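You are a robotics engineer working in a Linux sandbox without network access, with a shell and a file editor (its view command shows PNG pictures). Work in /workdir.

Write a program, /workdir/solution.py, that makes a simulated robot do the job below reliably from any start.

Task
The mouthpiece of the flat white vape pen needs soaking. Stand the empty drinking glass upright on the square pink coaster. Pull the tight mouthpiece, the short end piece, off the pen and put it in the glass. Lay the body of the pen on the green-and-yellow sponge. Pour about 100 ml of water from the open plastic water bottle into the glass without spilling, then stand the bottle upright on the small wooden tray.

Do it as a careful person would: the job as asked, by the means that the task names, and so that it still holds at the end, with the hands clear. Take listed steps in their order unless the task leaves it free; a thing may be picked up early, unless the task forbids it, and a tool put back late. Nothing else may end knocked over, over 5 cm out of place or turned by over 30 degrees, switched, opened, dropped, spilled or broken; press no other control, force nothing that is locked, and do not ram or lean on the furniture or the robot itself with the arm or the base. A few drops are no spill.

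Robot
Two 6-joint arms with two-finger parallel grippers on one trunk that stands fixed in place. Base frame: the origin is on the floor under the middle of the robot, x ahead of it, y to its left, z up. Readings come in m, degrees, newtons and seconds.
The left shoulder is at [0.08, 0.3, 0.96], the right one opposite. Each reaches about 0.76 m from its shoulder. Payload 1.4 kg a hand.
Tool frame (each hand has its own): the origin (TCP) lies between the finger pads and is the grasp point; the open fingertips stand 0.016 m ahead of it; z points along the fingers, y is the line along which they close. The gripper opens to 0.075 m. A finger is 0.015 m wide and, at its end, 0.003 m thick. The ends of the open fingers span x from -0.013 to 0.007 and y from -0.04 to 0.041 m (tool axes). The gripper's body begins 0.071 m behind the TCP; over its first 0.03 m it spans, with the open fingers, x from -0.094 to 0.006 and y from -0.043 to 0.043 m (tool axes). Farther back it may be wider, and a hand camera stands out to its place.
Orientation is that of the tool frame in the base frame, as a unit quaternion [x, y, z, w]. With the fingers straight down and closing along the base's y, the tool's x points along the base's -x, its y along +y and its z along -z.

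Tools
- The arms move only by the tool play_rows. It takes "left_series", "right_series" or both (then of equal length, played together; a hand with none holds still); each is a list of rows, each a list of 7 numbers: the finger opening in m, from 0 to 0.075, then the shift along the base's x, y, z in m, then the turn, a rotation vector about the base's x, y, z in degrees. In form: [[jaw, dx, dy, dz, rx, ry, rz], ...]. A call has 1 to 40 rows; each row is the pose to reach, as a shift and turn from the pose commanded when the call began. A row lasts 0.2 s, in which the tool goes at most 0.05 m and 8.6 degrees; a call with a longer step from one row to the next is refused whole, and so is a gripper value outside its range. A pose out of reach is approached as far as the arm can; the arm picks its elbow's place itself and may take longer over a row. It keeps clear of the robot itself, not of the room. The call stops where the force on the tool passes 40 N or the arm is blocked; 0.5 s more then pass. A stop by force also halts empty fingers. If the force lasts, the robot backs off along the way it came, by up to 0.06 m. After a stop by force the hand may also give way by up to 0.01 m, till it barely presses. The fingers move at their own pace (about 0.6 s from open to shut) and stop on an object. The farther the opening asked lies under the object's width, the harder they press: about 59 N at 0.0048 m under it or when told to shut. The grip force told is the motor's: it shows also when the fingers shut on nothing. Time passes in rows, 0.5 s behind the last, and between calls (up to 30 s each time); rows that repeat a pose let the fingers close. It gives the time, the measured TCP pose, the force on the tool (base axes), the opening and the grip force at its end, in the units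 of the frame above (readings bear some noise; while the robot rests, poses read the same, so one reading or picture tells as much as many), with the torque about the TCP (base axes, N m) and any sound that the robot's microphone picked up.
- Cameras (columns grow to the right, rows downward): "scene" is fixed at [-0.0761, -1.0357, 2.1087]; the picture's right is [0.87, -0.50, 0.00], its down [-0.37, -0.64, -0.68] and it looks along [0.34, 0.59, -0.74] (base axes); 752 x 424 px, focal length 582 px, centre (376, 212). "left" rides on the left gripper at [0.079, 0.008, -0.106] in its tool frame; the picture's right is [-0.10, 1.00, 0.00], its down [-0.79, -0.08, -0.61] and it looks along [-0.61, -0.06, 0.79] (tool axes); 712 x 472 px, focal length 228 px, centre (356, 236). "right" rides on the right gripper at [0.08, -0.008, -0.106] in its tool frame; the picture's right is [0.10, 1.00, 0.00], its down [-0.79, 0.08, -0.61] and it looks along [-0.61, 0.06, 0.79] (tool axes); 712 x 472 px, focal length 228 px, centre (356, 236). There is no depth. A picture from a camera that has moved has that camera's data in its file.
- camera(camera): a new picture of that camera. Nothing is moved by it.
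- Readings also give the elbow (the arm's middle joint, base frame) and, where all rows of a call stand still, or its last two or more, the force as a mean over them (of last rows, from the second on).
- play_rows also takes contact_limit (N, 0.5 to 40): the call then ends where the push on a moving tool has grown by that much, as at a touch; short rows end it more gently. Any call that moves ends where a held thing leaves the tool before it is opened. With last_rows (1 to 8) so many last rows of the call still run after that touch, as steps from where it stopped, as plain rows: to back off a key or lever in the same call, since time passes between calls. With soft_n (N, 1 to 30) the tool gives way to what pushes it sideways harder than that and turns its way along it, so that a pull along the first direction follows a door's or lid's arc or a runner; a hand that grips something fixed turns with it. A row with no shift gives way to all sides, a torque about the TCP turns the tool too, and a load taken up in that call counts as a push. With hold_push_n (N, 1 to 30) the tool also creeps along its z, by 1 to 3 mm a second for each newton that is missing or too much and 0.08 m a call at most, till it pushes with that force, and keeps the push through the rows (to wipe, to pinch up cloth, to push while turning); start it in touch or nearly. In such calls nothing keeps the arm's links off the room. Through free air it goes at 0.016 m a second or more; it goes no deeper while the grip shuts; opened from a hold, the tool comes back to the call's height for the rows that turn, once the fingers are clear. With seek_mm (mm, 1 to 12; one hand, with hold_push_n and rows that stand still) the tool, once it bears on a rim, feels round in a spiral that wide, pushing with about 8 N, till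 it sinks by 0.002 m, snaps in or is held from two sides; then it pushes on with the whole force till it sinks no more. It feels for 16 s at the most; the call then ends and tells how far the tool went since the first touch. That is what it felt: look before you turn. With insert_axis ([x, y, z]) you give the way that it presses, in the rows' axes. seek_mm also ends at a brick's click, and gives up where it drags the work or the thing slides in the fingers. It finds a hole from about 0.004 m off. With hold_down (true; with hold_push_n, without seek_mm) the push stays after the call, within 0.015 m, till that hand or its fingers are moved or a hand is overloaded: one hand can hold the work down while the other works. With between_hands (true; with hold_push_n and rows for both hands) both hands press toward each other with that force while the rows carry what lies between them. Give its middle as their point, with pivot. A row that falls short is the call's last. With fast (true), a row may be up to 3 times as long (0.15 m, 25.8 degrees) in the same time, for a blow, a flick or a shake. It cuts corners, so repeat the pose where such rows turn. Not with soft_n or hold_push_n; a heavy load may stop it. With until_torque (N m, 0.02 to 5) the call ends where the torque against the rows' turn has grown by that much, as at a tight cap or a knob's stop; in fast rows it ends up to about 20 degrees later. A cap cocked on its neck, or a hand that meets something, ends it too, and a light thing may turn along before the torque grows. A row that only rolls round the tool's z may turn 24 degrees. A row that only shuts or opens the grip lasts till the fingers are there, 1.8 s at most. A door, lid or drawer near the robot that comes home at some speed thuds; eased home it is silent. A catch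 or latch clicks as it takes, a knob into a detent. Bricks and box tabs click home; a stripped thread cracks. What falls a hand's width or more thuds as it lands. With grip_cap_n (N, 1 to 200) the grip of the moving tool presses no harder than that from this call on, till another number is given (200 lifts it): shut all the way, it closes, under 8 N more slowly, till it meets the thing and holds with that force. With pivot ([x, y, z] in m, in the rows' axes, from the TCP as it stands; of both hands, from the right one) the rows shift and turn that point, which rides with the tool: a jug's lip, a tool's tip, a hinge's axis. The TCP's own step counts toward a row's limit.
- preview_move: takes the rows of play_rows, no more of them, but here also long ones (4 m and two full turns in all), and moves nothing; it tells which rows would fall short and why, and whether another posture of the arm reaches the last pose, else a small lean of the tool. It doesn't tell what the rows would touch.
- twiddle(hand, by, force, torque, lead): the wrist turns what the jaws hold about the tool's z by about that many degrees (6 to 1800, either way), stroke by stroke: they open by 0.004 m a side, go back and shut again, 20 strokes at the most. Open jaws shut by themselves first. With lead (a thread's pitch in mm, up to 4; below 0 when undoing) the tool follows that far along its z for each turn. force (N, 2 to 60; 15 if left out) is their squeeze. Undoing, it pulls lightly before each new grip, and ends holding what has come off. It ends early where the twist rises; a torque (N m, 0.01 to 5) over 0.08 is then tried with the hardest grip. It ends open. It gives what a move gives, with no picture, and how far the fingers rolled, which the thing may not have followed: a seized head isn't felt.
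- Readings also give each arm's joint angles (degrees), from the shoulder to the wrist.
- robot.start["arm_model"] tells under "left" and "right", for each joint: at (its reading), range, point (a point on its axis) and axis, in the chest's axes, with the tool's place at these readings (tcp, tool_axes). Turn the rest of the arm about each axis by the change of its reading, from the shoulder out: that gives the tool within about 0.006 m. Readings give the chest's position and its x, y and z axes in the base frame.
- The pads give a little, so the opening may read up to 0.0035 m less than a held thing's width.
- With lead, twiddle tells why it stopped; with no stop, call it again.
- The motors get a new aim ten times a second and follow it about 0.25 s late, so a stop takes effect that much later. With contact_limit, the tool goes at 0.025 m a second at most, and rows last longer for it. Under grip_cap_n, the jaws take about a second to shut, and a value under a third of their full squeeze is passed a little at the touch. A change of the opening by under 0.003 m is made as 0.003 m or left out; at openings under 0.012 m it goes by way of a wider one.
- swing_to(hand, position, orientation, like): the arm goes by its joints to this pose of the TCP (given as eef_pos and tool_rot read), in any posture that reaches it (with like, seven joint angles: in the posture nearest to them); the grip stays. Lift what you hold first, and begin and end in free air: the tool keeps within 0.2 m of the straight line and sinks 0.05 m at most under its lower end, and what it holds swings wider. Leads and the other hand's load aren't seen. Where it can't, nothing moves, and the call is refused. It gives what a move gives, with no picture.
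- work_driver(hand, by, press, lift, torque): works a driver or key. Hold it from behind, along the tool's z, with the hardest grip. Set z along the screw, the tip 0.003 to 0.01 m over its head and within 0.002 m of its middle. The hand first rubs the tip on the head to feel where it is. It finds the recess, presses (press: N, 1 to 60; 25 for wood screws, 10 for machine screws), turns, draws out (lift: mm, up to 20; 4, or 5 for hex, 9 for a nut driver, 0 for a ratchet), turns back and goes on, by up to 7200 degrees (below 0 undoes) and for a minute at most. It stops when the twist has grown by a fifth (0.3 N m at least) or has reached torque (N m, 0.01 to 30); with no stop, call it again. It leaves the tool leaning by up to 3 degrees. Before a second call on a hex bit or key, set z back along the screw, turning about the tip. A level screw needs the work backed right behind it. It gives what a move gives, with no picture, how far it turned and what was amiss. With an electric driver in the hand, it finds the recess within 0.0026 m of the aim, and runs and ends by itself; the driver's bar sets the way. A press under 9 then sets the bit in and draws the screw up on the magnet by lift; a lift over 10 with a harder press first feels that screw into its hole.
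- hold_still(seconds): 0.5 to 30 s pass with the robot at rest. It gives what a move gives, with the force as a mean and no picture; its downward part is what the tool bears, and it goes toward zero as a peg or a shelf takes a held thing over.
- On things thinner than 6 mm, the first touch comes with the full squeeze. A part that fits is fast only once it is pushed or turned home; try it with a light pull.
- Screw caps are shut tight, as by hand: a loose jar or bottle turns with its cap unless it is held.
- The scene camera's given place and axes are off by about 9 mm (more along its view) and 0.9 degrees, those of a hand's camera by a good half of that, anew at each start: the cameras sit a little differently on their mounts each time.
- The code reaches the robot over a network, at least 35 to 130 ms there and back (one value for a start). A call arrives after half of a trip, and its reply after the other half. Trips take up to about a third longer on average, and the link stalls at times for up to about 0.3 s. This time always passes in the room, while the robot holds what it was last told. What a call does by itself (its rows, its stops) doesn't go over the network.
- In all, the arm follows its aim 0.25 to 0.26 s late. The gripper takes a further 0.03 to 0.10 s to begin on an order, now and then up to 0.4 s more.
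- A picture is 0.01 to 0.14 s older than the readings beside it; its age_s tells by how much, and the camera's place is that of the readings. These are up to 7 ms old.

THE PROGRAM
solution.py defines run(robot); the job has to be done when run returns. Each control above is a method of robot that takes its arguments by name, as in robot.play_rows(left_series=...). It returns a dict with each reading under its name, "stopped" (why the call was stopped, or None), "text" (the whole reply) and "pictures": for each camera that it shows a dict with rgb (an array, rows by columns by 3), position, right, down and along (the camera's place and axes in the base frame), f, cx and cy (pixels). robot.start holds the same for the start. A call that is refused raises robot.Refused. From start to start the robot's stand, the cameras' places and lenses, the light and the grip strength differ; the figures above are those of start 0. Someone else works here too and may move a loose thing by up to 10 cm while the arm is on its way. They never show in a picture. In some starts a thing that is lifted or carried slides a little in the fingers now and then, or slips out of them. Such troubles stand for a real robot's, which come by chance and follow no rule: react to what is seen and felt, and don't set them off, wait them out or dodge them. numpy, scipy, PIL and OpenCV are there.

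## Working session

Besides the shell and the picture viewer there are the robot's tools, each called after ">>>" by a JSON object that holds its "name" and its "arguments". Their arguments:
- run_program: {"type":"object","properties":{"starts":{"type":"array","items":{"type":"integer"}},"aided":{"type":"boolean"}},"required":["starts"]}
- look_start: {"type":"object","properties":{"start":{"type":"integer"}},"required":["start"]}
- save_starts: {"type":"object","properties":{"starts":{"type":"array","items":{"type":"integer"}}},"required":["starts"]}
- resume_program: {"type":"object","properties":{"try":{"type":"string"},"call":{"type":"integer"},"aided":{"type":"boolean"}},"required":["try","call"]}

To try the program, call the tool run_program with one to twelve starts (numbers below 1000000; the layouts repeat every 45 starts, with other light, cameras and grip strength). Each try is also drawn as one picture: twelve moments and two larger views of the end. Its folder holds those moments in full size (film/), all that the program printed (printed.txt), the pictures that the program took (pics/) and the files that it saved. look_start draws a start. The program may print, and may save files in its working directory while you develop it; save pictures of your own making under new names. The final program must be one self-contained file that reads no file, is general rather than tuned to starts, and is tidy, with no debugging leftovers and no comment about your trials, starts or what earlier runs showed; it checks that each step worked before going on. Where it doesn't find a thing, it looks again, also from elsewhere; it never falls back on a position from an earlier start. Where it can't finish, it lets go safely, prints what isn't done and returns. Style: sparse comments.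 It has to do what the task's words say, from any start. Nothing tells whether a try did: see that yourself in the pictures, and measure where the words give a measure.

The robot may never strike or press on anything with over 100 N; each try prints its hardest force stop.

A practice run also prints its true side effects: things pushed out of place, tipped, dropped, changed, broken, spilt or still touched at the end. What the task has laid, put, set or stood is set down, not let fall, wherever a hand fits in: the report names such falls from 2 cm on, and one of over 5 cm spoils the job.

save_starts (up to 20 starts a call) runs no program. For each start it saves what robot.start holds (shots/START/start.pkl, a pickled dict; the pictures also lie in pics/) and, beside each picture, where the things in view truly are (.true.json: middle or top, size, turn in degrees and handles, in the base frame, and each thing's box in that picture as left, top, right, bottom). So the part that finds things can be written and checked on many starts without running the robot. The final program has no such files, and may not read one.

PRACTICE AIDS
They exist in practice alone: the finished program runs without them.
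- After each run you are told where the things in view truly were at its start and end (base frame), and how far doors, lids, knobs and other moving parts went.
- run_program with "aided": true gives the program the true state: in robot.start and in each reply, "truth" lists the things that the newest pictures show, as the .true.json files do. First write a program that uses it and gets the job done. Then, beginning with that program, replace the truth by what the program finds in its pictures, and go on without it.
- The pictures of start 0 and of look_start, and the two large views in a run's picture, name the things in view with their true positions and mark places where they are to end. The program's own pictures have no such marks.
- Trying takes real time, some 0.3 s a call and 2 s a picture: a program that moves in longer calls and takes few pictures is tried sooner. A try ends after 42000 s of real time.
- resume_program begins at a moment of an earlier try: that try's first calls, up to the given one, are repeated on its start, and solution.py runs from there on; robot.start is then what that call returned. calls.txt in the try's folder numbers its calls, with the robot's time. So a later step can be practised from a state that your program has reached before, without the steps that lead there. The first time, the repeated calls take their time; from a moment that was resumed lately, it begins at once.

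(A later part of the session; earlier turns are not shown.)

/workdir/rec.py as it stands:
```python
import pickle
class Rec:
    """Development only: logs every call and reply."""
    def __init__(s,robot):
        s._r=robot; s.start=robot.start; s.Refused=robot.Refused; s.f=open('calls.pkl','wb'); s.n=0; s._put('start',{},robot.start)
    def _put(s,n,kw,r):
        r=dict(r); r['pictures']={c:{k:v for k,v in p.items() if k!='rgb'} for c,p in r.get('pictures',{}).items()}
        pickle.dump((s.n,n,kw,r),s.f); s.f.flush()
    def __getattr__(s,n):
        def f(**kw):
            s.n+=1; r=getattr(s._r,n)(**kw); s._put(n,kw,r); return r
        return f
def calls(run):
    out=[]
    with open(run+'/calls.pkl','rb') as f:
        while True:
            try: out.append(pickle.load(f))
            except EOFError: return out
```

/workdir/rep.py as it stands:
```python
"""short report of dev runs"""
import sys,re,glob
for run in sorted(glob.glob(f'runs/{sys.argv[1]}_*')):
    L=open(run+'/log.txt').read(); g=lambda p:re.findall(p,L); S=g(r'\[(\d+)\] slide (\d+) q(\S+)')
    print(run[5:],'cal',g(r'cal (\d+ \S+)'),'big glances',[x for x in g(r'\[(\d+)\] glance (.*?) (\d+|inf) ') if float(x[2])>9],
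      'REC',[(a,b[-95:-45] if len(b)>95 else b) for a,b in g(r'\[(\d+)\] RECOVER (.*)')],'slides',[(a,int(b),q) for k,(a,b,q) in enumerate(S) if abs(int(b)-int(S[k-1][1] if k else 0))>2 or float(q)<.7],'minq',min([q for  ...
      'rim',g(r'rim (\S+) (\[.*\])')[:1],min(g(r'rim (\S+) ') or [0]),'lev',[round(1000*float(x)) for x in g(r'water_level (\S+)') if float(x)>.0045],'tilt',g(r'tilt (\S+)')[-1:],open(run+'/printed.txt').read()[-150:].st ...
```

>>> {"name": "run_program", "arguments": {"starts": [11,2,10,24,25,26], "aided": true}}

```text
start 11: the program ran to its end; ended at 164 s after 116 calls; force stops 0; side effects: none; picture: runs/022_start11/film.png
truly, at the start (base frame, m): drinking glass middle [0.43, -0.27, 0.796], turned -90.0 degrees; coaster middle [0.56, -0.15, 0.752], turned -90.0 degrees; vape pen middle [0.409, 0.232, 0.756], turned 68.0 degrees; vape mouthpiece middle [0.459, 0.212, 0.756], turned 68.0 degrees; sponge middle [0.4, -0.14, 0.766]; water bottle middle [0.57, -0.31, 0.856], turned -90.0 degrees; wooden tray middle [0.43, -0.4, 0.756], turned 0.0 degrees; end of the coiled cable middle [0.346, 0.318, 0.756], turned -79.0 degrees; G5 piano key middle [0.607, 0.307, 0.792], turned to -0.0 degrees (shut 0.0, open 3.0); A5 piano key middle [0.606, 0.281, 0.792], turned to -0.0 degrees (shut 0.0, open 3.0); F5 piano key middle [0.607, 0.332, 0.792], turned to -0.0 degrees (shut 0.0, open 3.0); B5 piano key middle [0.605, 0.256, 0.792], turned to -0.0 degrees (shut 0.0, open 3.0); chequered mouse pad middle [0.484, 0.472, 0.751], turned -91.0 degrees; E5 piano key middle [0.609, 0.351, 0.792], turned to -0.0 degrees (shut 0.0, open 3.0); D5 piano key middle [0.61, 0.376, 0.792], turned to -0.0 degrees (shut 0.0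, open 3.0); C6 piano key middle [0.614, 0.235, 0.792], turned to -0.0 degrees (shut 0.0, open 3.0)
truly, at the end (base frame, m): drinking glass middle [0.557, -0.148, 0.8], turned -83.0 degrees; coaster middle [0.56, -0.15, 0.752], turned -90.0 degrees; vape pen middle [0.415, 0.228, 0.756], turned 68.0 degrees; vape mouthpiece middle [0.561, -0.149, 0.778], turned 13.0 degrees; sponge middle [0.4, -0.14, 0.766]; water bottle middle [0.57, -0.31, 0.856], turned -90.0 degrees; wooden tray middle [0.43, -0.4, 0.756], turned 0.0 degrees; end of the coiled cable middle [0.346, 0.318, 0.756], turned -79.0 degrees; studio headphones middle [0.432, 0.045, 0.792], turned -66.0 degrees; B5 piano key middle [0.605, 0.256, 0.792], turned to -0.0 degrees (shut 0.0, open 3.0); A5 piano key middle [0.606, 0.281, 0.792], turned to -0.0 degrees (shut 0.0, open 3.0); G5 piano key middle [0.607, 0.307, 0.792], turned to -0.0 degrees (shut 0.0, open 3.0); C6 piano key middle [0.614, 0.235, 0.792], turned to -0.0 degrees (shut 0.0, open 3.0); headphone cable middle [0.343, 0.25, 0.655]; F5 piano key middle [0.607, 0.332, 0.792], turned to -0.0 degrees (shut 0.0, open 3.0); E5 piano key middle [0.609, 0.351, 0.792], turned to -0.0 degrees (shut 0.0, open 3.0)
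truly, parts that move: G5 piano key turns from 0 (shut) to 3 (open) degrees: -0 at the start, -0 to -0 on the way, -0 at the end; A5 piano key turns from 0 (shut) to 3 (open) degrees: -0 at the start, -0 to -0 on the way, -0 at the end; F5 piano key turns from 0 (shut) to 3 (open) degrees: -0 at the start, -0 to -0 on the way, -0 at the end; B5 piano key turns from 0 (shut) to 3 (open) degrees: -0 at the start, -0 to -0 on the way, -0 at the end; E5 piano key turns from 0 (shut) to 3 (open) degrees: -0 at the start, -0 to -0 on the way, -0 at the end; D5 piano key turns from 0 (shut) to 3 (open) degrees: -0 at the start, -0 to -0 on the way, -0 at the end; C6 piano key turns from 0 (shut) to 3 (open) degrees: -0 at the start, -0 to -0 on the way, -0 at the end; B4 piano key turns from 0 (shut) to 3 (open) degrees: -0 at the start, -0 to -0 on the way, -0 at the end
Not done: laying the pen's body on the sponge, pouring the water, standing the bottle on the tray (the left arm was stopped: left hand out of reach, approached as far as the arm can: row 1 (row 1: the arm would meet the robot's body; short by 0.01 m and 0.0 degrees))

start 2: the program ran to its end; ended at 269 s after 234 calls; force stops 0; side effects: none; picture: runs/022_start2/film.png
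truly, at the start (base frame, m): drinking glass middle [0.48, -0.17, 0.796], turned -90.0 degrees; coaster middle [0.61, -0.05, 0.752], turned -90.0 degrees; vape pen middle [0.459, 0.332, 0.756], turned 68.0 degrees; vape mouthpiece middle [0.509, 0.312, 0.756], turned 68.0 degrees; sponge middle [0.45, -0.04, 0.766]; water bottle middle [0.62, -0.21, 0.856], turned -90.0 degrees; wooden tray middle [0.48, -0.3, 0.756], turned 0.0 degrees; end of the coiled cable middle [0.396, 0.418, 0.756], turned -79.0 degrees; studio headphones middle [0.482, 0.145, 0.792], turned -66.0 degrees; headphone cable middle [0.393, 0.35, 0.655]; B5 piano key middle [0.655, 0.356, 0.792], turned to -0.0 degrees (shut 0.0, open 3.0); C6 piano key middle [0.664, 0.335, 0.792], turned to -0.0 degrees (shut 0.0, open 3.0); A5 piano key middle [0.656, 0.381, 0.792], turned to -0.0 degrees (shut 0.0, open 3.0); G5 piano key middle [0.657, 0.407, 0.792], turned to -0.0 degrees (shut 0.0, open 3.0); F5 piano key middle [0.657, 0.432, 0.792], turned to -0.0 degrees (shut 0.0, open 3.0); A sharp 5 piano key middle [0.692, 0.366, 0.798], turned to -0.0 degrees (shut 0.0, open 3.0)
truly, at the end (base frame, m): drinking glass middle [0.614, -0.049, 0.8], turned -87.0 degrees; coaster middle [0.61, -0.05, 0.752], turned -90.0 degrees; vape pen middle [0.449, -0.03, 0.788], turned -10.0 degrees; sponge middle [0.45, -0.04, 0.766]; water bottle middle [0.477, -0.3, 0.86], turned -100.0 degrees; wooden tray middle [0.48, -0.3, 0.756], turned 0.0 degrees; studio headphones middle [0.482, 0.145, 0.792], turned -66.0 degrees; end of the coiled cable middle [0.396, 0.418, 0.756], turned -79.0 degrees; headphone cable middle [0.393, 0.35, 0.655]; B5 piano key middle [0.655, 0.356, 0.792], turned to -0.0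 degrees (shut 0.0, open 3.0); C6 piano key middle [0.664, 0.335, 0.792], turned to -0.0 degrees (shut 0.0, open 3.0); A5 piano key middle [0.656, 0.381, 0.792], turned to -0.0 degrees (shut 0.0, open 3.0); G5 piano key middle [0.657, 0.407, 0.792], turned to -0.0 degrees (shut 0.0, open 3.0); F5 piano key middle [0.657, 0.432, 0.792], turned to -0.0 degrees (shut 0.0, open 3.0); A sharp 5 piano key middle [0.692, 0.366, 0.798], turned to -0.0 degrees (shut 0.0, open 3.0); E5 piano key middle [0.659, 0.451, 0.792], turned to -0.0 degrees (shut 0.0, open 3.0)
truly, parts that move: B5 piano key turns from 0 (shut) to 3 (open) degrees: -0 at the start, -0 to -0 on the way, -0 at the end; C6 piano key turns from 0 (shut) to 3 (open) degrees: -0 at the start, -0 to -0 on the way, -0 at the end; A5 piano key turns from 0 (shut) to 3 (open) degrees: -0 at the start, -0 to -0 on the way, -0 at the end; G5 piano key turns from 0 (shut) to 3 (open) degrees: -0 at the start, -0 to -0 on the way, -0 at the end; F5 piano key turns from 0 (shut) to 3 (open) degrees: -0 at the start, -0 to -0 on the way, -0 at the end; A sharp 5 piano key turns from 0 (shut) to 3 (open) degrees: -0 at the start, -0 to -0 on the way, -0 at the end; E5 piano key turns from 0 (shut) to 3 (open) degrees: -0 at the start, -0 to -0 on the way, -0 at the end; D5 piano key turns from 0 (shut) to 3 (open) degrees: -0 at the start, -0 to -0 on the way, -0 at the end

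start 10: the program ran to its end; ended at 302 s after 263 calls; force stops 0; side effects: none; picture: runs/022_start10/film.png
truly, at the start (base frame, m): drinking glass middle [0.48, -0.17, 0.796], turned -90.0 degrees; coaster middle [0.61, -0.05, 0.752], turned -90.0 degrees; vape pen middle [0.459, 0.332, 0.756], turned 68.0 degrees; vape mouthpiece middle [0.509, 0.312, 0.756], turned 68.0 degrees; sponge middle [0.45, -0.04, 0.766]; water bottle middle [0.62, -0.21, 0.856], turned -90.0 degrees; wooden tray middle [0.48, -0.3, 0.756], turned 0.0 degrees; end of the coiled cable middle [0.396, 0.418, 0.756], turned -79.0 degrees; studio headphones middle [0.482, 0.145, 0.792], turned -66.0 degrees; headphone cable middle [0.393, 0.35, 0.655]; B5 piano key middle [0.655, 0.356, 0.792], turned to -0.0 degrees (shut 0.0, open 3.0); C6 piano key middle [0.664, 0.335, 0.792], turned to -0.0 degrees (shut 0.0, open 3.0); A5 piano key middle [0.656, 0.381, 0.792], turned to -0.0 degrees (shut 0.0, open 3.0); G5 piano key middle [0.657, 0.407, 0.792], turned to -0.0 degrees (shut 0.0, open 3.0); F5 piano key middle [0.657, 0.432, 0.792], turned to -0.0 degrees (shut 0.0, open 3.0); A sharp 5 piano key middle [0.692, 0.366, 0.798], turned to -0.0 degrees (shut 0.0, open 3.0)
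truly, at the end (base frame, m): drinking glass middle [0.616, -0.052, 0.8], turned -83.0 degrees; coaster middle [0.61, -0.05, 0.752], turned -90.0 degrees; vape pen middle [0.452, -0.041, 0.788], turned -10.0 degrees; sponge middle [0.45, -0.04, 0.766]; water bottle middle [0.482, -0.301, 0.86], turned -105.0 degrees; wooden tray middle [0.48, -0.3, 0.756], turned 0.0 degrees; studio headphones middle [0.482, 0.145, 0.792], turned -66.0 degrees; end of the coiled cable middle [0.396, 0.418, 0.756], turned -79.0 degrees; headphone cable middle [0.393, 0.35, 0.655]; B5 piano key middle [0.655, 0.356, 0.792], turned to -0.0 degrees (shut 0.0, open 3.0); C6 piano key middle [0.664, 0.335, 0.792], turned to -0.0 degrees (shut 0.0, open 3.0); A5 piano key middle [0.656, 0.381, 0.792], turned to -0.0 degrees (shut 0.0, open 3.0); G5 piano key middle [0.657, 0.407, 0.792], turned to -0.0 degrees (shut 0.0, open 3.0); F5 piano key middle [0.657, 0.432, 0.792], turned to -0.0 degrees (shut 0.0, open 3.0); A sharp 5 piano key middle [0.692, 0.366, 0.798], turned to -0.0 degrees (shut 0.0, open 3.0); E5 piano key middle [0.659, 0.451, 0.792], turned to -0.0 degrees (shut 0.0, open 3.0)
truly, parts that move: B5 piano key turns from 0 (shut) to 3 (open) degrees: -0 at the start, -0 to -0 on the way, -0 at the end; C6 piano key turns from 0 (shut) to 3 (open) degrees: -0 at the start, -0 to -0 on the way, -0 at the end; A5 piano key turns from 0 (shut) to 3 (open) degrees: -0 at the start, -0 to -0 on the way, -0 at the end; G5 piano key turns from 0 (shut) to 3 (open) degrees: -0 at the start, -0 to -0 on the way, -0 at the end; F5 piano key turns from 0 (shut) to 3 (open) degrees: -0 at the start, -0 to -0 on the way, -0 at the end; A sharp 5 piano key turns from 0 (shut) to 3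 (open) degrees: -0 at the start, -0 to -0 on the way, -0 at the end; E5 piano key turns from 0 (shut) to 3 (open) degrees: -0 at the start, -0 to -0 on the way, -0 at the end; D5 piano key turns from 0 (shut) to 3 (open) degrees: -0 at the start, -0 to -0 on the way, -0 at the end

start 24: the program ran to its end; ended at 333 s after 288 calls; force stops 0; side effects: bottle tipped; spilled 280 ml or g; something was spilt; picture: runs/022_start24/film.png
truly, at the start (base frame, m): drinking glass middle [0.53, -0.27, 0.796], turned -90.0 degrees; coaster middle [0.66, -0.15, 0.752], turned -90.0 degrees; vape pen middle [0.509, 0.232, 0.756], turned 68.0 degrees; vape mouthpiece middle [0.559, 0.212, 0.756], turned 68.0 degrees; sponge middle [0.5, -0.14, 0.766]; water bottle middle [0.67, -0.31, 0.856], turned -90.0 degrees; wooden tray middle [0.53, -0.4, 0.756], turned 0.0 degrees; end of the coiled cable middle [0.446, 0.318, 0.756], turned -79.0 degrees; headphone cable middle [0.443, 0.25, 0.655]; studio headphones middle [0.532, 0.045, 0.792], turned -66.0 degrees; computer mouse middle [0.554, 0.513, 0.763], turned -89.0 degrees; chequered mouse pad middle [0.584, 0.472, 0.751], turned -91.0 degrees; menu mouse button middle [0.587, 0.5, 0.764], slid to -0.0 (shut 0.0, open 0.001); main mouse button middle [0.587, 0.527, 0.763], slid to -0.0 (shut 0.0, open 0.001); A5 piano key middle [0.706, 0.281, 0.792], turned to -0.0 degrees (shut 0.0, open 3.0); G5 piano key middle [0.707, 0.307, 0.792], turned to -0.0 degrees (shut 0.0, open 3.0)
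truly, at the end (base frame, m): drinking glass middle [0.654, -0.15, 0.8], turned -85.0 degrees; coaster middle [0.66, -0.15, 0.752], turned -90.0 degrees; vape pen middle [0.498, -0.135, 0.788], turned 30.0 degrees; sponge middle [0.5, -0.14, 0.766]; water bottle middle [0.59, -0.487, 0.785], turned -143.0 degrees; wooden tray middle [0.53, -0.399, 0.756], turned 0.0 degrees; end of the coiled cable middle [0.446, 0.318, 0.756], turned -79.0 degrees; studio headphones middle [0.532, 0.045, 0.792], turned -66.0 degrees; headphone cable middle [0.443, 0.25, 0.655]; computer mouse middle [0.554, 0.513, 0.763], turned -89.0 degrees; chequered mouse pad middle [0.584, 0.472, 0.751], turned -91.0 degrees; menu mouse button middle [0.587, 0.5, 0.764], slid to -0.0 (shut 0.0, open 0.001); B5 piano key middle [0.705, 0.256, 0.792], turned to -0.0 degrees (shut 0.0, open 3.0); A5 piano key middle [0.706, 0.281, 0.792], turned to -0.0 degrees (shut 0.0, open 3.0); G5 piano key middle [0.707, 0.307, 0.792], turned to -0.0 degrees (shut 0.0, open 3.0); F5 piano key middle [0.707, 0.332, 0.792], turned to -0.0 degrees (shut 0.0, open 3.0)
truly, parts that move: menu mouse button slides from 0 (shut) to 1 (open) mm: -0 at the start, -0 to -0 on the way, -0 at the end; main mouse button slides from 0 (shut) to 1 (open) mm: -0 at the start, -0 to -0 on the way, -0 at the end; A5 piano key turns from 0 (shut) to 3 (open) degrees: -0 at the start, -0 to -0 on the way, -0 at the end; G5 piano key turns from 0 (shut) to 3 (open) degrees: -0 at the start, -0 to -0 on the way, -0 at the end; B4 piano key turns from 0 (shut) to 3 (open) degrees: -0 at the start, -0 to -0 on the way, -0 at the end; C5 piano key turns from 0 (shut) to 3 (open) degrees: -0 at the start, -0 to -0 on the way, -0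 at the end; A4 piano key turns from 0 (shut) to 3 (open) degrees: -0 at the start, -0 to -0 on the way, -0 at the end; second shift key slides from 0 (shut) to 1 (open) mm: -0 at the start, -0 to -0 on the way, -0 at the end
Not done: standing the bottle on the tray (the right arm was stopped: right hand out of reach, approached as far as the arm can: row 7 (row 7: the arm would meet the robot's body; short by 0.009 m and 5.0 degrees))

start 25: the program ran to its end; ended at 282 s after 260 calls; force stops 0; side effects: none; picture: runs/022_start25/film.png
truly, at the start (base frame, m): drinking glass middle [0.53, -0.22, 0.796], turned -90.0 degrees; coaster middle [0.66, -0.1, 0.752], turned -90.0 degrees; vape pen middle [0.509, 0.282, 0.756], turned 68.0 degrees; vape mouthpiece middle [0.559, 0.262, 0.756], turned 68.0 degrees; sponge middle [0.5, -0.09, 0.766]; water bottle middle [0.67, -0.26, 0.856], turned -90.0 degrees; wooden tray middle [0.53, -0.35, 0.756], turned 0.0 degrees; end of the coiled cable middle [0.446, 0.368, 0.756], turned -79.0 degrees; headphone cable middle [0.443, 0.3, 0.655]; studio headphones middle [0.532, 0.095, 0.792], turned -66.0 degrees; chequered mouse pad middle [0.584, 0.522, 0.751], turned -91.0 degrees; B5 piano key middle [0.705, 0.306, 0.792], turned to -0.0 degrees (shut 0.0, open 3.0); computer mouse middle [0.554, 0.563, 0.763], turned -89.0 degrees; A5 piano key middle [0.706, 0.331, 0.792], turned to -0.0 degrees (shut 0.0, open 3.0); G5 piano key middle [0.707, 0.357, 0.792], turned to -0.0 degrees (shut 0.0, open 3.0); C6 piano key middle [0.714, 0.285, 0.792], turned to -0.0 degrees (shut 0.0, open 3.0)
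truly, at the end (base frame, m): drinking glass middle [0.66, -0.099, 0.8], turned -82.0 degrees; coaster middle [0.66, -0.1, 0.752], turned -90.0 degrees; vape pen middle [0.497, -0.089, 0.788], turned 34.0 degrees; sponge middle [0.5, -0.091, 0.766]; water bottle middle [0.523, -0.349, 0.86], turned -100.0 degrees; wooden tray middle [0.53, -0.35, 0.756], turned 0.0 degrees; end of the coiled cable middle [0.446, 0.368, 0.756], turned -79.0 degrees; studio headphones middle [0.532, 0.095, 0.792], turned -66.0 degrees; headphone cable middle [0.443, 0.3, 0.655]; B5 piano key middle [0.705, 0.306, 0.792], turned to -0.0 degrees (shut 0.0, open 3.0); A5 piano key middle [0.706, 0.331, 0.792], turned to -0.0 degrees (shut 0.0, open 3.0); C6 piano key middle [0.714, 0.285, 0.792], turned to -0.0 degrees (shut 0.0, open 3.0)
truly, parts that move: B5 piano key turns from 0 (shut) to 3 (open) degrees: -0 at the start, -0 to -0 on the way, -0 at the end; A5 piano key turns from 0 (shut) to 3 (open) degrees: -0 at the start, -0 to -0 on the way, -0 at the end; G5 piano key turns from 0 (shut) to 3 (open) degrees: -0 at the start, -0 to -0 on the way, -0 at the end; C6 piano key turns from 0 (shut) to 3 (open) degrees: -0 at the start, -0 to -0 on the way, -0 at the end; menu mouse button slides from 0 (shut) to 1 (open) mm: -0 at the start, -0 to -0 on the way, -0 at the end; main mouse button slides from 0 (shut) to 1 (open) mm: -0 at the start, -0 to -0 on the way, -0 at the end; D5 piano key turns from 0 (shut) to 3 (open) degrees: -0 at the start, -0 to -0 on the way, -0 at the end; E5 piano key turns from 0 (shut) to 3 (open) degrees: -0 at the start, -0 to -0 on the way, -0 at the end

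start 26: the program ran to its end; ended at 274 s after 247 calls; force stops 0; side effects: none; picture: runs/022_start26/film.png
truly, at the start (base frame, m): drinking glass middle [0.48, -0.17, 0.796], turned -90.0 degrees; coaster middle [0.61, -0.05, 0.752], turned -90.0 degrees; vape pen middle [0.459, 0.332, 0.756], turned 68.0 degrees; vape mouthpiece middle [0.509, 0.312, 0.756], turned 68.0 degrees; sponge middle [0.45, -0.04, 0.766]; water bottle middle [0.62, -0.21, 0.856], turned -90.0 degrees; wooden tray middle [0.48, -0.3, 0.756], turned 0.0 degrees; end of the coiled cable middle [0.396, 0.418, 0.756], turned -79.0 degrees; studio headphones middle [0.482, 0.145, 0.792], turned -66.0 degrees; headphone cable middle [0.393, 0.35, 0.655]; B5 piano key middle [0.655, 0.356, 0.792], turned to -0.0 degrees (shut 0.0, open 3.0); C6 piano key middle [0.664, 0.335, 0.792], turned to -0.0 degrees (shut 0.0, open 3.0); A5 piano key middle [0.656, 0.381, 0.792], turned to -0.0 degrees (shut 0.0, open 3.0); G5 piano key middle [0.657, 0.407, 0.792], turned to -0.0 degrees (shut 0.0, open 3.0); F5 piano key middle [0.657, 0.432, 0.792], turned to -0.0 degrees (shut 0.0, open 3.0); coiled headphone cable middle [0.684, 0.325, 0.758]
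truly, at the end (base frame, m): drinking glass middle [0.61, -0.051, 0.8], turned -85.0 degrees; coaster middle [0.61, -0.05, 0.752], turned -90.0 degrees; vape pen middle [0.449, -0.038, 0.788], turned -11.0 degrees; sponge middle [0.45, -0.04, 0.766]; water bottle middle [0.472, -0.298, 0.86], turned -99.0 degrees; wooden tray middle [0.48, -0.3, 0.756], turned 0.0 degrees; studio headphones middle [0.482, 0.145, 0.792], turned -66.0 degrees; headphone cable middle [0.393, 0.35, 0.655]; B5 piano key middle [0.655, 0.356, 0.792], turned to -0.0 degrees (shut 0.0, open 3.0); C6 piano key middle [0.664, 0.335, 0.792], turned to -0.0 degrees (shut 0.0, open 3.0); A5 piano key middle [0.656, 0.381, 0.792], turned to -0.0 degrees (shut 0.0, open 3.0); G5 piano key middle [0.657, 0.407, 0.792], turned to -0.0 degrees (shut 0.0, open 3.0); F5 piano key middle [0.657, 0.432, 0.792], turned to -0.0 degrees (shut 0.0, open 3.0); A sharp 5 piano key middle [0.692, 0.366, 0.798], turned to -0.0 degrees (shut 0.0, open 3.0); E5 piano key middle [0.659, 0.451, 0.792], turned to -0.0 degrees (shut 0.0, open 3.0); coiled headphone cable middle [0.684, 0.325, 0.758]
truly, parts that move: B5 piano key turns from 0 (shut) to 3 (open) degrees: -0 at the start, -0 to -0 on the way, -0 at the end; C6 piano key turns from 0 (shut) to 3 (open) degrees: -0 at the start, -0 to -0 on the way, -0 at the end; A5 piano key turns from 0 (shut) to 3 (open) degrees: -0 at the start, -0 to -0 on the way, -0 at the end; G5 piano key turns from 0 (shut) to 3 (open) degrees: -0 at the start, -0 to -0 on the way, -0 at the end; F5 piano key turns from 0 (shut) to 3 (open) degrees: -0 at the start, -0 to -0 on the way, -0 at the end; A sharp 5 piano key turns from 0 (shut) to 3 (open) degrees: -0 at the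 start, -0 to -0 on the way, -0 at the end; E5 piano key turns from 0 (shut) to 3 (open) degrees: -0 at the start, -0 to -0 on the way, -0 at the end; D5 piano key turns from 0 (shut) to 3 (open) degrees: -0 at the start, -0 to -0 on the way, -0 at the end
```

```bash
cd /workdir && python rep.py 022; echo; awk '/pull/{f=1} f' runs/022_start11/log.txt | cut -c1-230 | head -60
```

```text
022_start10 cal ['309 0.28'] big glances [] REC [('126', 'the bottle has slipped in the fingers')] slides [('126', 35, '0.89'), ('146', 0, '0.98')] minq 0.89 pull ['21'] white ['0.2469'] sponge ['0.0001'] rim [('0.39', '[-0.6 -0.9 -2.7]')] 0.32 lev [10, 22, 24, 24, 30, 32, 36, 38, 24, 40, 42] tilt ['87.1'] 
022_start11 cal ['287 0.28'] big glances [] REC [('99', 'e arm can: row 6 (row 6: the arm would meet the ro'), ('100', 'he arm can: row 1 (row 1: the arm would meet the r'), ('101', 'he arm can: row 1 (row 1: the arm would meet the r'), ('102', 'he arm can: row 1 (row 1: the arm would meet the r'), ('103', 'he arm can: row 1 (row 1: the arm would meet the r'), ('104', 'he arm can: row 1 (row 1: the arm would meet the r'), ('105', 'he arm can: row 1 (row 1: the arm would meet the r'), ('106', 'he arm can: row 1 (row 1: the arm would meet the r'), ('107', 'he arm can: row 1 (row 1: the arm would meet the r')] slides [] minq 0.90 pull ['21'] white ['0.2747'] sponge [] rim [] 0 lev [] tilt [] opped: left hand out of reach, approached as far as the arm can: row 1 (row 1: the arm would meet the robot's body; short by 0.01 m and 0.0 degrees))
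022_start2 cal ['320 0.28'] big glances [('110', 'bottle', '11'), ('232', 'bottle', '11')] REC [] slides [] minq 0.91 pull ['15'] white ['0.2346'] sponge ['0.0'] rim [('0.36', '[-0.6 -0.9  0.2]')] 0.32 lev [12, 19, 20, 22, 25, 28, 28, 27, 34, 36, 41, 41] tilt ['84.6'] 
022_start24 cal ['292 0.25'] big glances [('122', 'bottle', '13'), ('230', 'tray', '14'), ('244', 'bottle', 'inf'), ('253', 'bottle', 'inf'), ('257', 'bottle', 'inf'), ('261', 'bottle', 'inf'), ('265', 'bottle', 'inf'), ('273', 'bottle', '127'), ('277', 'bottle', '135'), ('281', 'bottle', '134'), ('285', 'bottle', '134')] REC [('230', 'the tray has been moved'), ('250', 'the bottle stands off the tray'), ('254', 'he arm can: row 3 (row 3: the arm would meet the r'), ('258', 'e arm can: row 3 (row 3: the arm would meet the ro'), ('262', 'e arm can: row 3 (row 3: the arm would meet the ro'), ('274', 'e arm can: row 6 (row 6: the arm would meet the ro'), ('278', 'e arm can: row 6 (row 6: the arm would meet the ro'), ('282', 'e arm can: row 6 (row 6: the arm would meet the ro'), ('286', 'e arm can: row 7 (row 7: the arm would meet the ro')] slides [] minq 0.90 pull ['21'] white ['0.1173'] sponge ['0.0004'] rim [('0.37', '[ 1.3  1.6 -1.8]')] 0.33 lev [12, 20, 24, 26, 24, 30, 29, 30, 34, 39, 39] tilt ['84.3'] ped: right hand out of reach, approached as far as the arm can: row 7 (row 7: the arm would meet the robot's body; short by 0.009 m and 5.0 degrees))
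022_start25 cal ['423 0.29'] big glances [('248', 'tray', '11')] REC [] slides [] minq 0.85 pull ['21'] white ['0.3241'] sponge ['0.0003'] rim [('0.25', '[-0.6 -0.8 -2.8]')] 0.21 lev [6, 10, 16, 14, 18, 22, 24, 26, 24, 24, 29, 32, 32, 34, 35, 36, 42, 42] tilt ['88.4'] 
022_start26 cal ['387 0.28'] big glances [('237', 'tray', '11')] REC [] slides [] minq 0.92 pull ['15'] white ['0.1481'] sponge ['0.0'] rim [('0.36', '[0.8 1.2 1.3]')] 0.26 lev [8, 14, 18, 20, 22, 22, 24, 28, 31, 28, 33, 34, 38, 39] tilt ['88.0'] 

[84] pull 21 heard: pop
[85] move r 1 [441. -13. 965.] off [-5.2 -1.8  4.8] 0.8 F [ 4.  2. -1.] o10.8 
[86] move l 2 [401. 231. 792.] off [-6.3  3.1 -6.6] 1.8 F [ 0. -0.  1.] o20.9 
[87] move r 2 [ 500. -164.  936.] off [-0.3  1.  -2.1] 0.2 F [ 0. -1. -0.] o10.8 
[88] find glass 1 (556 -149 752 h17) [0.66, 0.64, 0.16, 0.15]
[88] glance glass 1 [ 556. -149.  752.]
[89] move r 1 [ 555. -150.  880.] off [-1.1 -1.6 -1.6] 0.4 F [-5. -0.  1.] o10.8 
[90] find glass 1 (557 -150 752 h17) [0.6, 0.6, 0.13, 0.13]
[90] glance glass 2 [ 557. -150.  752.]
[91] move r 1 [ 557. -151.  833.] off [-0.1 -0.4 -1.4] 0.2 F [-10.  -2.  -1.] o10.8 
[92] move r 1 [ 556. -150.  809.] off [-1.1  0.7 -1.1] 0.3 F [ 1. -0.  2.] o10.8 
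[93] move r 1 [ 558. -151.  811.] off [ 0.7 -0.6  1.1] 0.1 F [-10.  -2.  -1.] o10.8 
[94] grip r (0.0178,) o17.8 [ 558. -150.  812.] F [ 0.  0. -0.]
[95] move r 2 [ 538. -158.  923.] off [ 0.9 -1.5 -2.5] 0.3 F [-0.  1. -2.] o17.8 
[96] find glass 1 (557 -150 753 h17) [0.71, 0.7, 0.18, 0.16]
[96] glance glass 0 [ 557. -150.  753.]
[97] holds_mouthpiece 0.2747
[98] move r 2 [ 329. -260. 1020.] off [-1.2 -0.3 -0.1] 0.3 F [4. 1. 3.] o17.8 
[99] move l 3 [309. 293. 790.] off [-96.3 385.4 -99.1] 76.2 F [ 3. -1. -2.] o20.9 left hand out of reach, approached as far as the arm can: row 6 (row 6: the arm would meet the robot's body; short by 0.009 m and 0.0 degrees)
[99] RECOVER the left arm was stopped: left hand out of reach, approached as far as the arm can: row 6 (row 6: the arm would meet the robot's body; short by 0.009 m and 0.0 degrees)
[100] move l 3 [309. 293. 790.] off [-96.4 385.4 -99.1] 76.2 F [ 2. -0. -1.] o20.9 left hand out of reach, approached as far as the arm can: row 1 (row 1: the arm would meet the robot's body; short by 0.01 m and 0.0 degrees)
[100] RECOVER the left arm was stopped: left hand out of reach, approached as far as the arm can: row 1 (row 1: the arm would meet the robot's body; short by 0.01 m and 0.0 degrees)
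[101] move l 3 [309. 293. 790.] off [-96.4 385.4 -99.1] 76.2 F [ 3. -0. -2.] o20.9 left hand out of reach, approached as far as the arm can: row 1 (row 1: the arm would meet the robot's body; short by 0.01 m and 0.0 degrees)
[101] RECOVER the left arm was stopped: left hand out of reach, approached as far as the arm can: row 1 (row 1: the arm would meet the robot's body; short by 0.01 m and 0.0 degrees)
[102] move l 3 [309. 293. 790.] off [-96.5 385.4 -99. ] 76.2 F [ 3. -2. -1.] o20.9 left hand out of reach, approached as far as the arm can: row 1 (row 1: the arm would meet the robot's body; short by 0.01 m and 0.0 degrees)
[102] RECOVER the left arm was stopped: left hand out of reach, approached as far as the arm can: row 1 (row 1: the arm would meet the robot's body; short by 0.01 m and 0.0 degrees)
[103] move l 3 [309. 293. 790.] off [-96.5 385.4 -99.1] 76.2 F [ 3. -1. -1.] o20.9 left hand out of reach, approached as far as the arm can: row 1 (row 1: the arm would meet the robot's body; short by 0.01 m and 0.0 degrees)
[103] RECOVER the left arm was stopped: left hand out of reach, approached as far as the arm can: row 1 (row 1: the arm would meet the robot's body; short by 0.01 m and 0.0 degrees)
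[104] move l 3 [309. 293. 790.] off [-96.6 385.4 -99.1] 76.2 F [ 3.  0. -2.] o20.9 left hand out of reach, approached as far as the arm can: row 1 (row 1: the arm would meet the robot's body; short by 0.01 m and 0.0 degrees)
[104] RECOVER the left arm was stopped: left hand out of reach, approached as far as the arm can: row 1 (row 1: the arm would meet the robot's body; short by 0.01 m and 0.0 degrees)
[105] move l 3 [309. 293. 790.] off [-96.6 385.4 -99.1] 76.2 F [ 2. -1. -1.] o20.9 left hand out of reach, approached as far as the arm can: row 1 (row 1: the arm would meet the robot's body; short by 0.01 m and 0.0 degrees)
[105] RECOVER the left arm was stopped: left hand out of reach, approached as far as the arm can: row 1 (row 1: the arm would meet the robot's body; short by 0.01 m and 0.0 degrees)
[106] move l 3 [309. 293. 790.] off [-96.7 385.5 -99.1] 76.2 F [ 2. -1. -2.] o20.9 left hand out of reach, approached as far as the arm can: row 1 (row 1: the arm would meet the robot's body; short by 0.01 m and 0.0 degrees)
[106] RECOVER the left arm was stopped: left hand out of reach, approached as far as the arm can: row 1 (row 1: the arm would meet the robot's body; short by 0.01 m and 0.0 degrees)
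[107] move l 3 [309. 293. 790.] off [-96.7 385.5 -99.1] 76.2 F [ 2. -1. -1.] o20.9 left hand out of reach, approached as far as the arm can: row 1 (row 1: the arm would meet the robot's body; short by 0.01 m and 0.0 degrees)
[107] RECOVER the left arm was stopped: left hand out of reach, approached as far as the arm can: row 1 (row 1: the arm would meet the robot's body; short by 0.01 m and 0.0 degrees)
[107] Traceback (most recent call last):
  File "/workdir/main.py", line 1396, in run
    job.attempt(steps[0][1])
    ~~~~~~~~~~~^^^^^^^^^^^^^
  File "/workdir/main.py", line 1372, in attempt
    return step()
  File "/workdir/main.py", line 1272, in body_on_sponge
    self.lower(arm, self.approach(arm, SPONGE, lambda: self.choose(arm, rests(), 0.032, [SPONGE])))
                    ~~~~~~~~~~~~~^^^^^^^^^^^^^^^^^^^^^^^^^^^^^^^^^^^^^^^^^^^^^^^^^^^^^^^^^^^^^^^^^
  File "/workdir/main.py", line 978, in approach
    self.travel(arm, station, skip, speed)
    ~~~~~~~~~~~^^^^^^^^^^^^^^^^^^^^^^^^^^^
  File "/workdir/main.py", line 871, in travel
    self.go(arm, chosen + [goal], speed=speed)
    ~~~~~~~^^^^^^^^^^^^^^^^^^^^^^^^^^^^^^^^^^^
  File "/workdir/main.py", line 902, in go
    raise Retry(f'the {arm.name} arm was stopped: {stop or "its load is gone"}')
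main.Retry: the left arm was stopped: left hand out of reach, approached as far as the arm can: row 1 (row 1: the arm would meet the robot's body; short by 0.01 m and 0.0 degrees)

[108] move r 2 [ 330. -261. 1019.] off [ 0.1 -0.7 -1.2] 0.5 F [-4.  0. -3.] o17.8 
[109] move l 2 [405. 228. 788.] off [-2.4 -0.2 -0.4] 0.4 F [-5.  1.  2.] o20.9 
[110] move l 1 [406. 229. 771.] off [-1.8  1.2 -0.9] 0.3 F [0. 0. 2.] o20.9 
[111] move l 1 [407. 228. 771.] off [-1.1 -0.2 -0.5] 0.4 F [-2.  1.  1.] o20.9 
[112] move l 1 [409. 228. 765.] off [ 0.8 -0.4  3.3] 0.7 F [-3.  0.  6.] o20.9 
```

View /workdir/runs/022_start24/film.png

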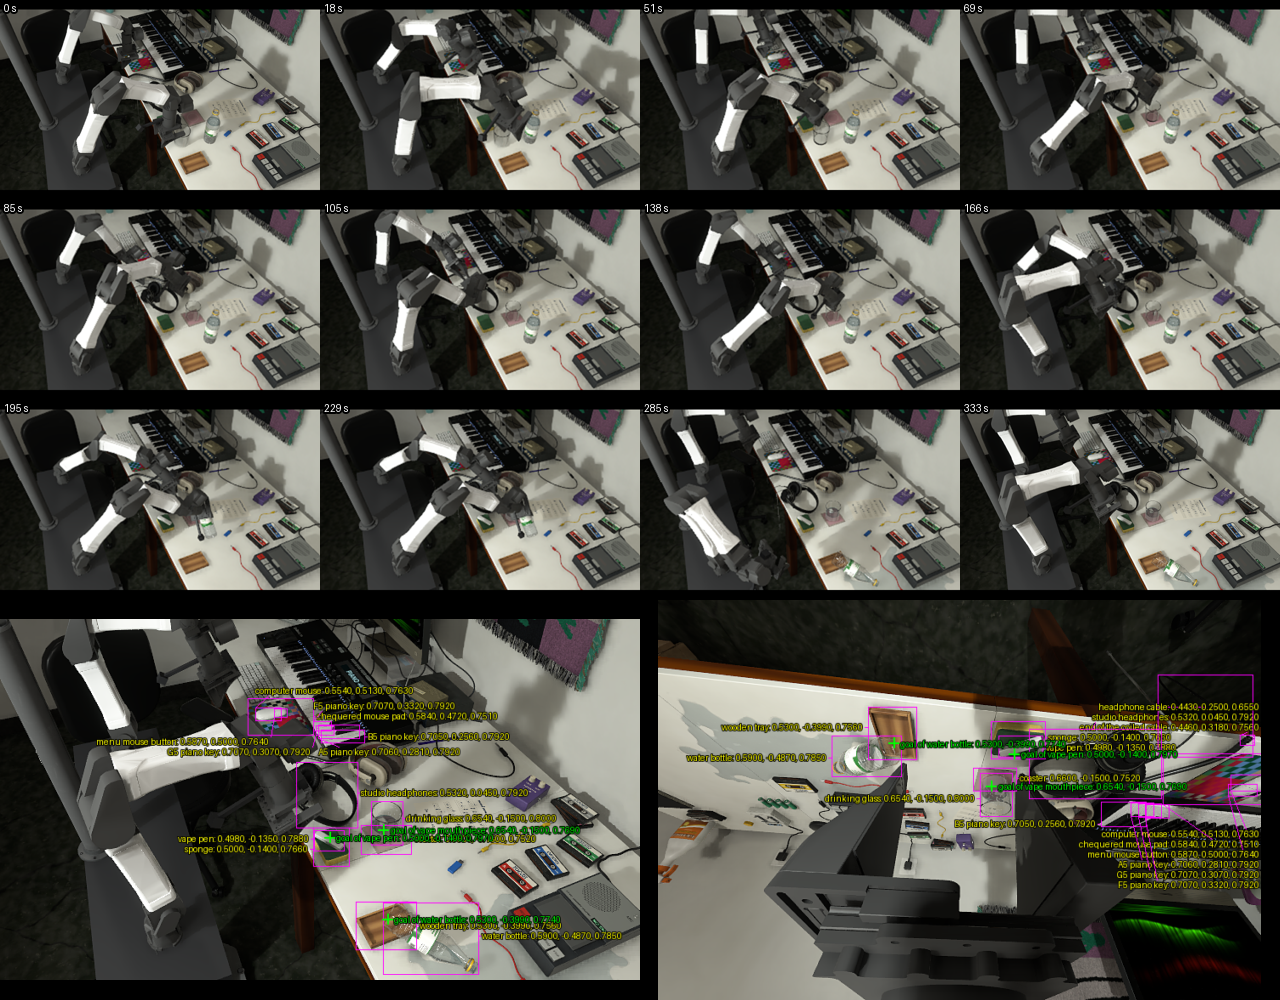

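```bash
cd /workdir && awk '/^\[22[0-9]\]/{f=1} f' runs/022_start24/log.txt | cut -c1-200 | head -62; grep -n "tray" runs/022_start2[456]/log.txt runs/022_start2/log.txt runs/022_start10/log.txt | cut -c1-150; cat hold.py
```

```text
[220] slide 0 q0.96 [-0.2 -0.4] 0
[221] move r 1 [ 602. -321.  868.] off [ 0.4  0.3 -1.8] 0.5 F [ 5. -1. -5.] o56.2 
[222] slide 0 q0.97 [-0.1 -0.4] 0
[223] move r 1 [ 577. -347.  874.] off [-0.6 -0.3  1.4] 0.2 F [ 6. -2. -6.] o56.2 
[224] slide 0 q0.98 [-0.2 -0.4] 0
[225] move r 1 [ 553. -373.  873.] off [-1.  -0.4 -1.8] 0.4 F [ 4. -0. -5.] o56.2 
[226] slide 0 q0.99 [ 0.  -0.3] 0
[227] move r 1 [ 530. -397.  875.] off [-0.8  0.7 -2.2] 0.5 F [ 4. -1. -6.] o56.2 
[228] slide 0 q0.99 [ 0.  -0.3] 0
[229] move l 2 [ 416. -234.  953.] off [ 0.4 -0.9 -6. ] 0.3 F [-4.  6. -2.] o31.8 
[230] find tray 1 (522 -384 751 h-1) [0.47, 0.39, 0.38, 0.38]
[230] glance tray 14 [ 522. -384.  751.]
[230] RECOVER the tray has been moved
[231] move r 1 [ 528. -391.  876.] off [-0.7  0.3 -0.8] 0.2 F [ 3. -2. -8.] o56.2 
[232] slide 0 q0.99 [-0.1 -0.4] 0
[233] move r 1 [ 527. -383.  875.] off [ 0.4  1.3 -1.7] 0.4 F [ 4. -2. -5.] o56.2 
[234] slide 0 q0.99 [-0.  -0.4] 0
[235] move l 2 [ 462. -231.  937.] off [1.5 0.9 1.2] 0.3 F [-7.  8. -3.] o31.8 
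[236] find tray 1 (527 -380 751 h-0) [0.44, 0.44, 0.29, 0.29]
[236] glance tray 6 [ 527. -380.  751.]
[237] slide 0 q0.99 [-0.  -0.4] 0
[238] move r 1 [ 526. -385.  856.] off [-0.8 -0.8  0.9] 0.4 F [-0.  0.  0.] o56.2 
[239] move r 1 [ 531. -385.  856.] off [ 4.2 -0.5 10.7] 2.1 F [-1.  1.  2.] o56.2 
[240] move r 1 [ 531. -386.  855.] off [-0.2 -0.8 -0.9] 0.5 F [-1. -0.  3.] o56.2 
[241] grip r (0.075,) o75.0 [ 531. -386.  855.] F [-0. -0.  0.]
[242] move r 2 [ 425. -366.  896.] off [-1.7  1.1 -4.8] 1.3 F [ 3. -1. -2.] o75.0 
[243] move l 2 [ 329.  260. 1022.] off [-0.6  0.5  0.7] 0.2 F [ 3. -1. -1.] o31.8 
[244] find bottle 1 None [0.0, 0.0, 0.0, 0.0]
[244] glance bottle inf [ 529. -385.  755.]
[245] move r 2 [ 468. -332. 1029.] off [-0.5  1.1 -2.4] 0.4 F [-7. -1. -5.] o75.0 
[247] move r 2 [ 455. -412. 1030.] off [ 0.6 -0.1 -1.1] 0.2 F [-2.  2. -2.] o75.0 
[249] move r 2 [ 462. -372. 1059.] off [-0.4  0.4 -1.3] 0.4 F [-10.   1.  -6.] o75.0 
[250] find bottle 3 (403 -331 755 h0) [0.16, 0.13, 0.13]
[250] RECOVER the bottle stands off the tray
[251] grip r (0.075,) o75.0 [ 462. -372. 1059.] F [-5.  1. -4.]
[252] move r 2 [ 280. -387.  893.] off [ 0.5  1.3 -1.2] 0.5 F [2. 2. 1.] o75.0 
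[253] find bottle 1 None [0.06, 0.0, 0.0, 0.0]
[253] glance bottle inf [ 403. -331.  755.]
[254] move r 2 [ 282. -382.  900.] off [ -55.8  -97.2 -131.5] 68.5 F [-2. -3.  0.] o75.0 right hand out of reach, approached as far as the arm can: row 3 (row 3: the arm would meet the robot's body; s
[254] RECOVER the right arm was stopped: right hand out of reach, approached as far as the arm can: row 3 (row 3: the arm would meet the robot's body; short by 0.01 m and 4.0 degrees)
[255] grip r (0.075,) o75.0 [ 282. -382.  900.] F [-1. -4.  0.]
[256] move r 2 [ 278. -387.  892.] off [-1.5  1.  -2.2] 0.8 F [ 3.  6. -0.] o75.0 
[257] find bottle 1 None [0.04, 0.0, 0.0, 0.0]
[257] glance bottle inf [ 403. -331.  755.]
[258] move r 2 [ 280. -382.  897.] off [ -58.3  -97.2 -134.2] 68.7 F [-1. -2.  1.] o75.0 right hand out of reach, approached as far as the arm can: row 3 (row 3: the arm would meet the robot's body; s
[258] RECOVER the right arm was stopped: right hand out of reach, approached as far as the arm can: row 3 (row 3: the arm would meet the robot's body; short by 0.013 m and 5.0 degrees)
[259] grip r (0.075,) o75.0 [ 280. -382.  897.] F [-1. -3. -1.]
[260] move r 2 [ 279. -388.  892.] off [ 0.   0.  -2.2] 0.6 F [-0. -1.  0.] o75.0 
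[261] find bottle 1 None [0.03, 0.0, 0.0, 0.0]
[261] glance bottle inf [ 403. -331.  755.]
[262] move r 2 [ 281. -381.  897.] off [ -57.   -96.3 -134.3] 68.7 F [-1. -2. -0.] o75.0 right hand out of reach, approached as far as the arm can: row 3 (row 3: the arm would meet the robot's body; s
[262] RECOVER the right arm was stopped: right hand out of reach, approached as far as the arm can: row 3 (row 3: the arm would meet the robot's body; short by 0.012 m and 5.0 degrees)
[263] grip r (0.075,) o75.0 [ 281. -381.  897.] F [-1. -3.  0.]
[264] move r 2 [ 279. -388.  891.] off [-0.6  0.1 -2.4] 0.8 F [ 1.  3. -0.] o75.0 
[265] find bottle 1 None [0.1, 0.06, 0.0, 0.0]
[265] glance bottle inf [ 403. -331.  755.]
[266] move r 2 [ 335. -283. 1028.] off [-2.8  1.5 -2.5] 1.5 F [-2. -1. -2.] o75.0 
[268] move r 2 [ 330. -365. 1029.] off [-0.3 -0.9 -1.6] 0.5 F [-2.  3. -2.] o75.0 
[270] move r 2 [ 334. -324. 1058.] off [-0.8  0.4 -2.5] 0.4 F [-3. -1. -2.] o75.0 
[271] find bottle 3 (322 -202 755 h0) [0.17, 0.14, 0.07]
[272] move r 2 [ 243. -297.  921.] off [-1.1 -0.2 -1.3] 0.5 F [1. 3. 0.] o75.0 
[273] find bottle 1 (253 -307 755 h0) [0.1, 0.06, -0.0, 0.0]
runs/022_start24/log.txt:4:[29] find tray 20 (525 -397 751 h0) [0.42, 0.24, 0.23]
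runs/022_start24/log.txt:273:[230] find tray 1 (522 -384 751 h-1) [0.47, 0.39, 0.38, 0.38]
runs/022_start24/log.txt:274:[230] glance tray 14 [ 522. -384.  751.]
runs/022_start24/log.txt:275:[230] RECOVER the tray has been moved
runs/022_start24/log.txt:281:[236] find tray 1 (527 -380 751 h-0) [0.44, 0.44, 0.29, 0.29]
runs/022_start24/log.txt:282:[236] glance tray 6 [ 527. -380.  751.]
runs/022_start24/log.txt:296:[250] RECOVER the bottle stands off the tray
runs/022_start24/log.txt:352:  File "/workdir/main.py", line 1148, in bottle_on_tray
runs/022_start25/log.txt:4:[29] find tray 20 (524 -349 749 h0) [0.51, 0.3, 0.25]
runs/022_start25/log.txt:307:[248] find tray 1 (519 -339 749 h1) [0.54, 0.38, 0.31, 0.28]
runs/022_start25/log.txt:308:[248] glance tray 11 [ 519. -339.  749.]
runs/022_start26/log.txt:4:[29] find tray 20 (477 -298 751 h0) [0.53, 0.32, 0.25]
runs/022_start26/log.txt:288:[237] find tray 1 (477 -287 751 h-1) [0.48, 0.47, 0.36, 0.36]
runs/022_start26/log.txt:289:[237] glance tray 11 [ 477. -287.  751.]
runs/022_start2/log.txt:4:[29] find tray 20 (480 -300 746 h-0) [0.43, 0.26, 0.25]
runs/022_start2/log.txt:264:[221] find tray 1 (478 -298 746 h0) [0.39, 0.39, 0.36, 0.36]
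runs/022_start2/log.txt:265:[221] glance tray 3 [ 478. -298.  746.]
runs/022_start10/log.txt:4:[29] find tray 20 (477 -301 751 h-0) [0.5, 0.31, 0.25]
runs/022_start10/log.txt:300:[251] find tray 1 (476 -297 751 h-1) [0.52, 0.52, 0.39, 0.38]
runs/022_start10/log.txt:301:[251] glance tray 4 [ 476. -297.  751.]
import sys,pickle,numpy as np, main as m
from rec import calls
np.set_printoptions(precision=0,suppress=True,linewidth=200)
def track(run):
    c=calls(run); arms=pickle.load(open(run+'/views.pkl','rb'))[0]; last={}
    for n,name,kw,r in c:
        if 'left_eef_pos' not in r: continue
        for a in arms:
            a.read(r)
            if r[a.name+'_grasp_force']<5: last.pop(a.name,None); continue
            for t in r.get('truth',[]):
                if t['name'] in('drinking glass','vape pen','vape mouthpiece','water bottle'):
                    p=1000*m.apply(m.inv(a.pose),t['centre'])
                    if abs(p[1])<45 and np.linalg.norm(p)<85 and not(t['name']=='vape mouthpiece' and a.name=='left') and not(t['name']=='vape pen' and a.name=='right'):
                        k=last.get(a.name)
                        if k is None or np.linalg.norm(p-k)>3: print(n,a.name[0],t['name'][-6:],p,'tilt',t.get('tilt'),'o%.1f'%(1000*a.opening),end=' | '); last[a.name]=p
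        if r.get('stopped'): print(n,r['stopped'][:70],end=' | ')
    print()
for run in sys.argv[1:]: print(run,end=' '); track(run)
```

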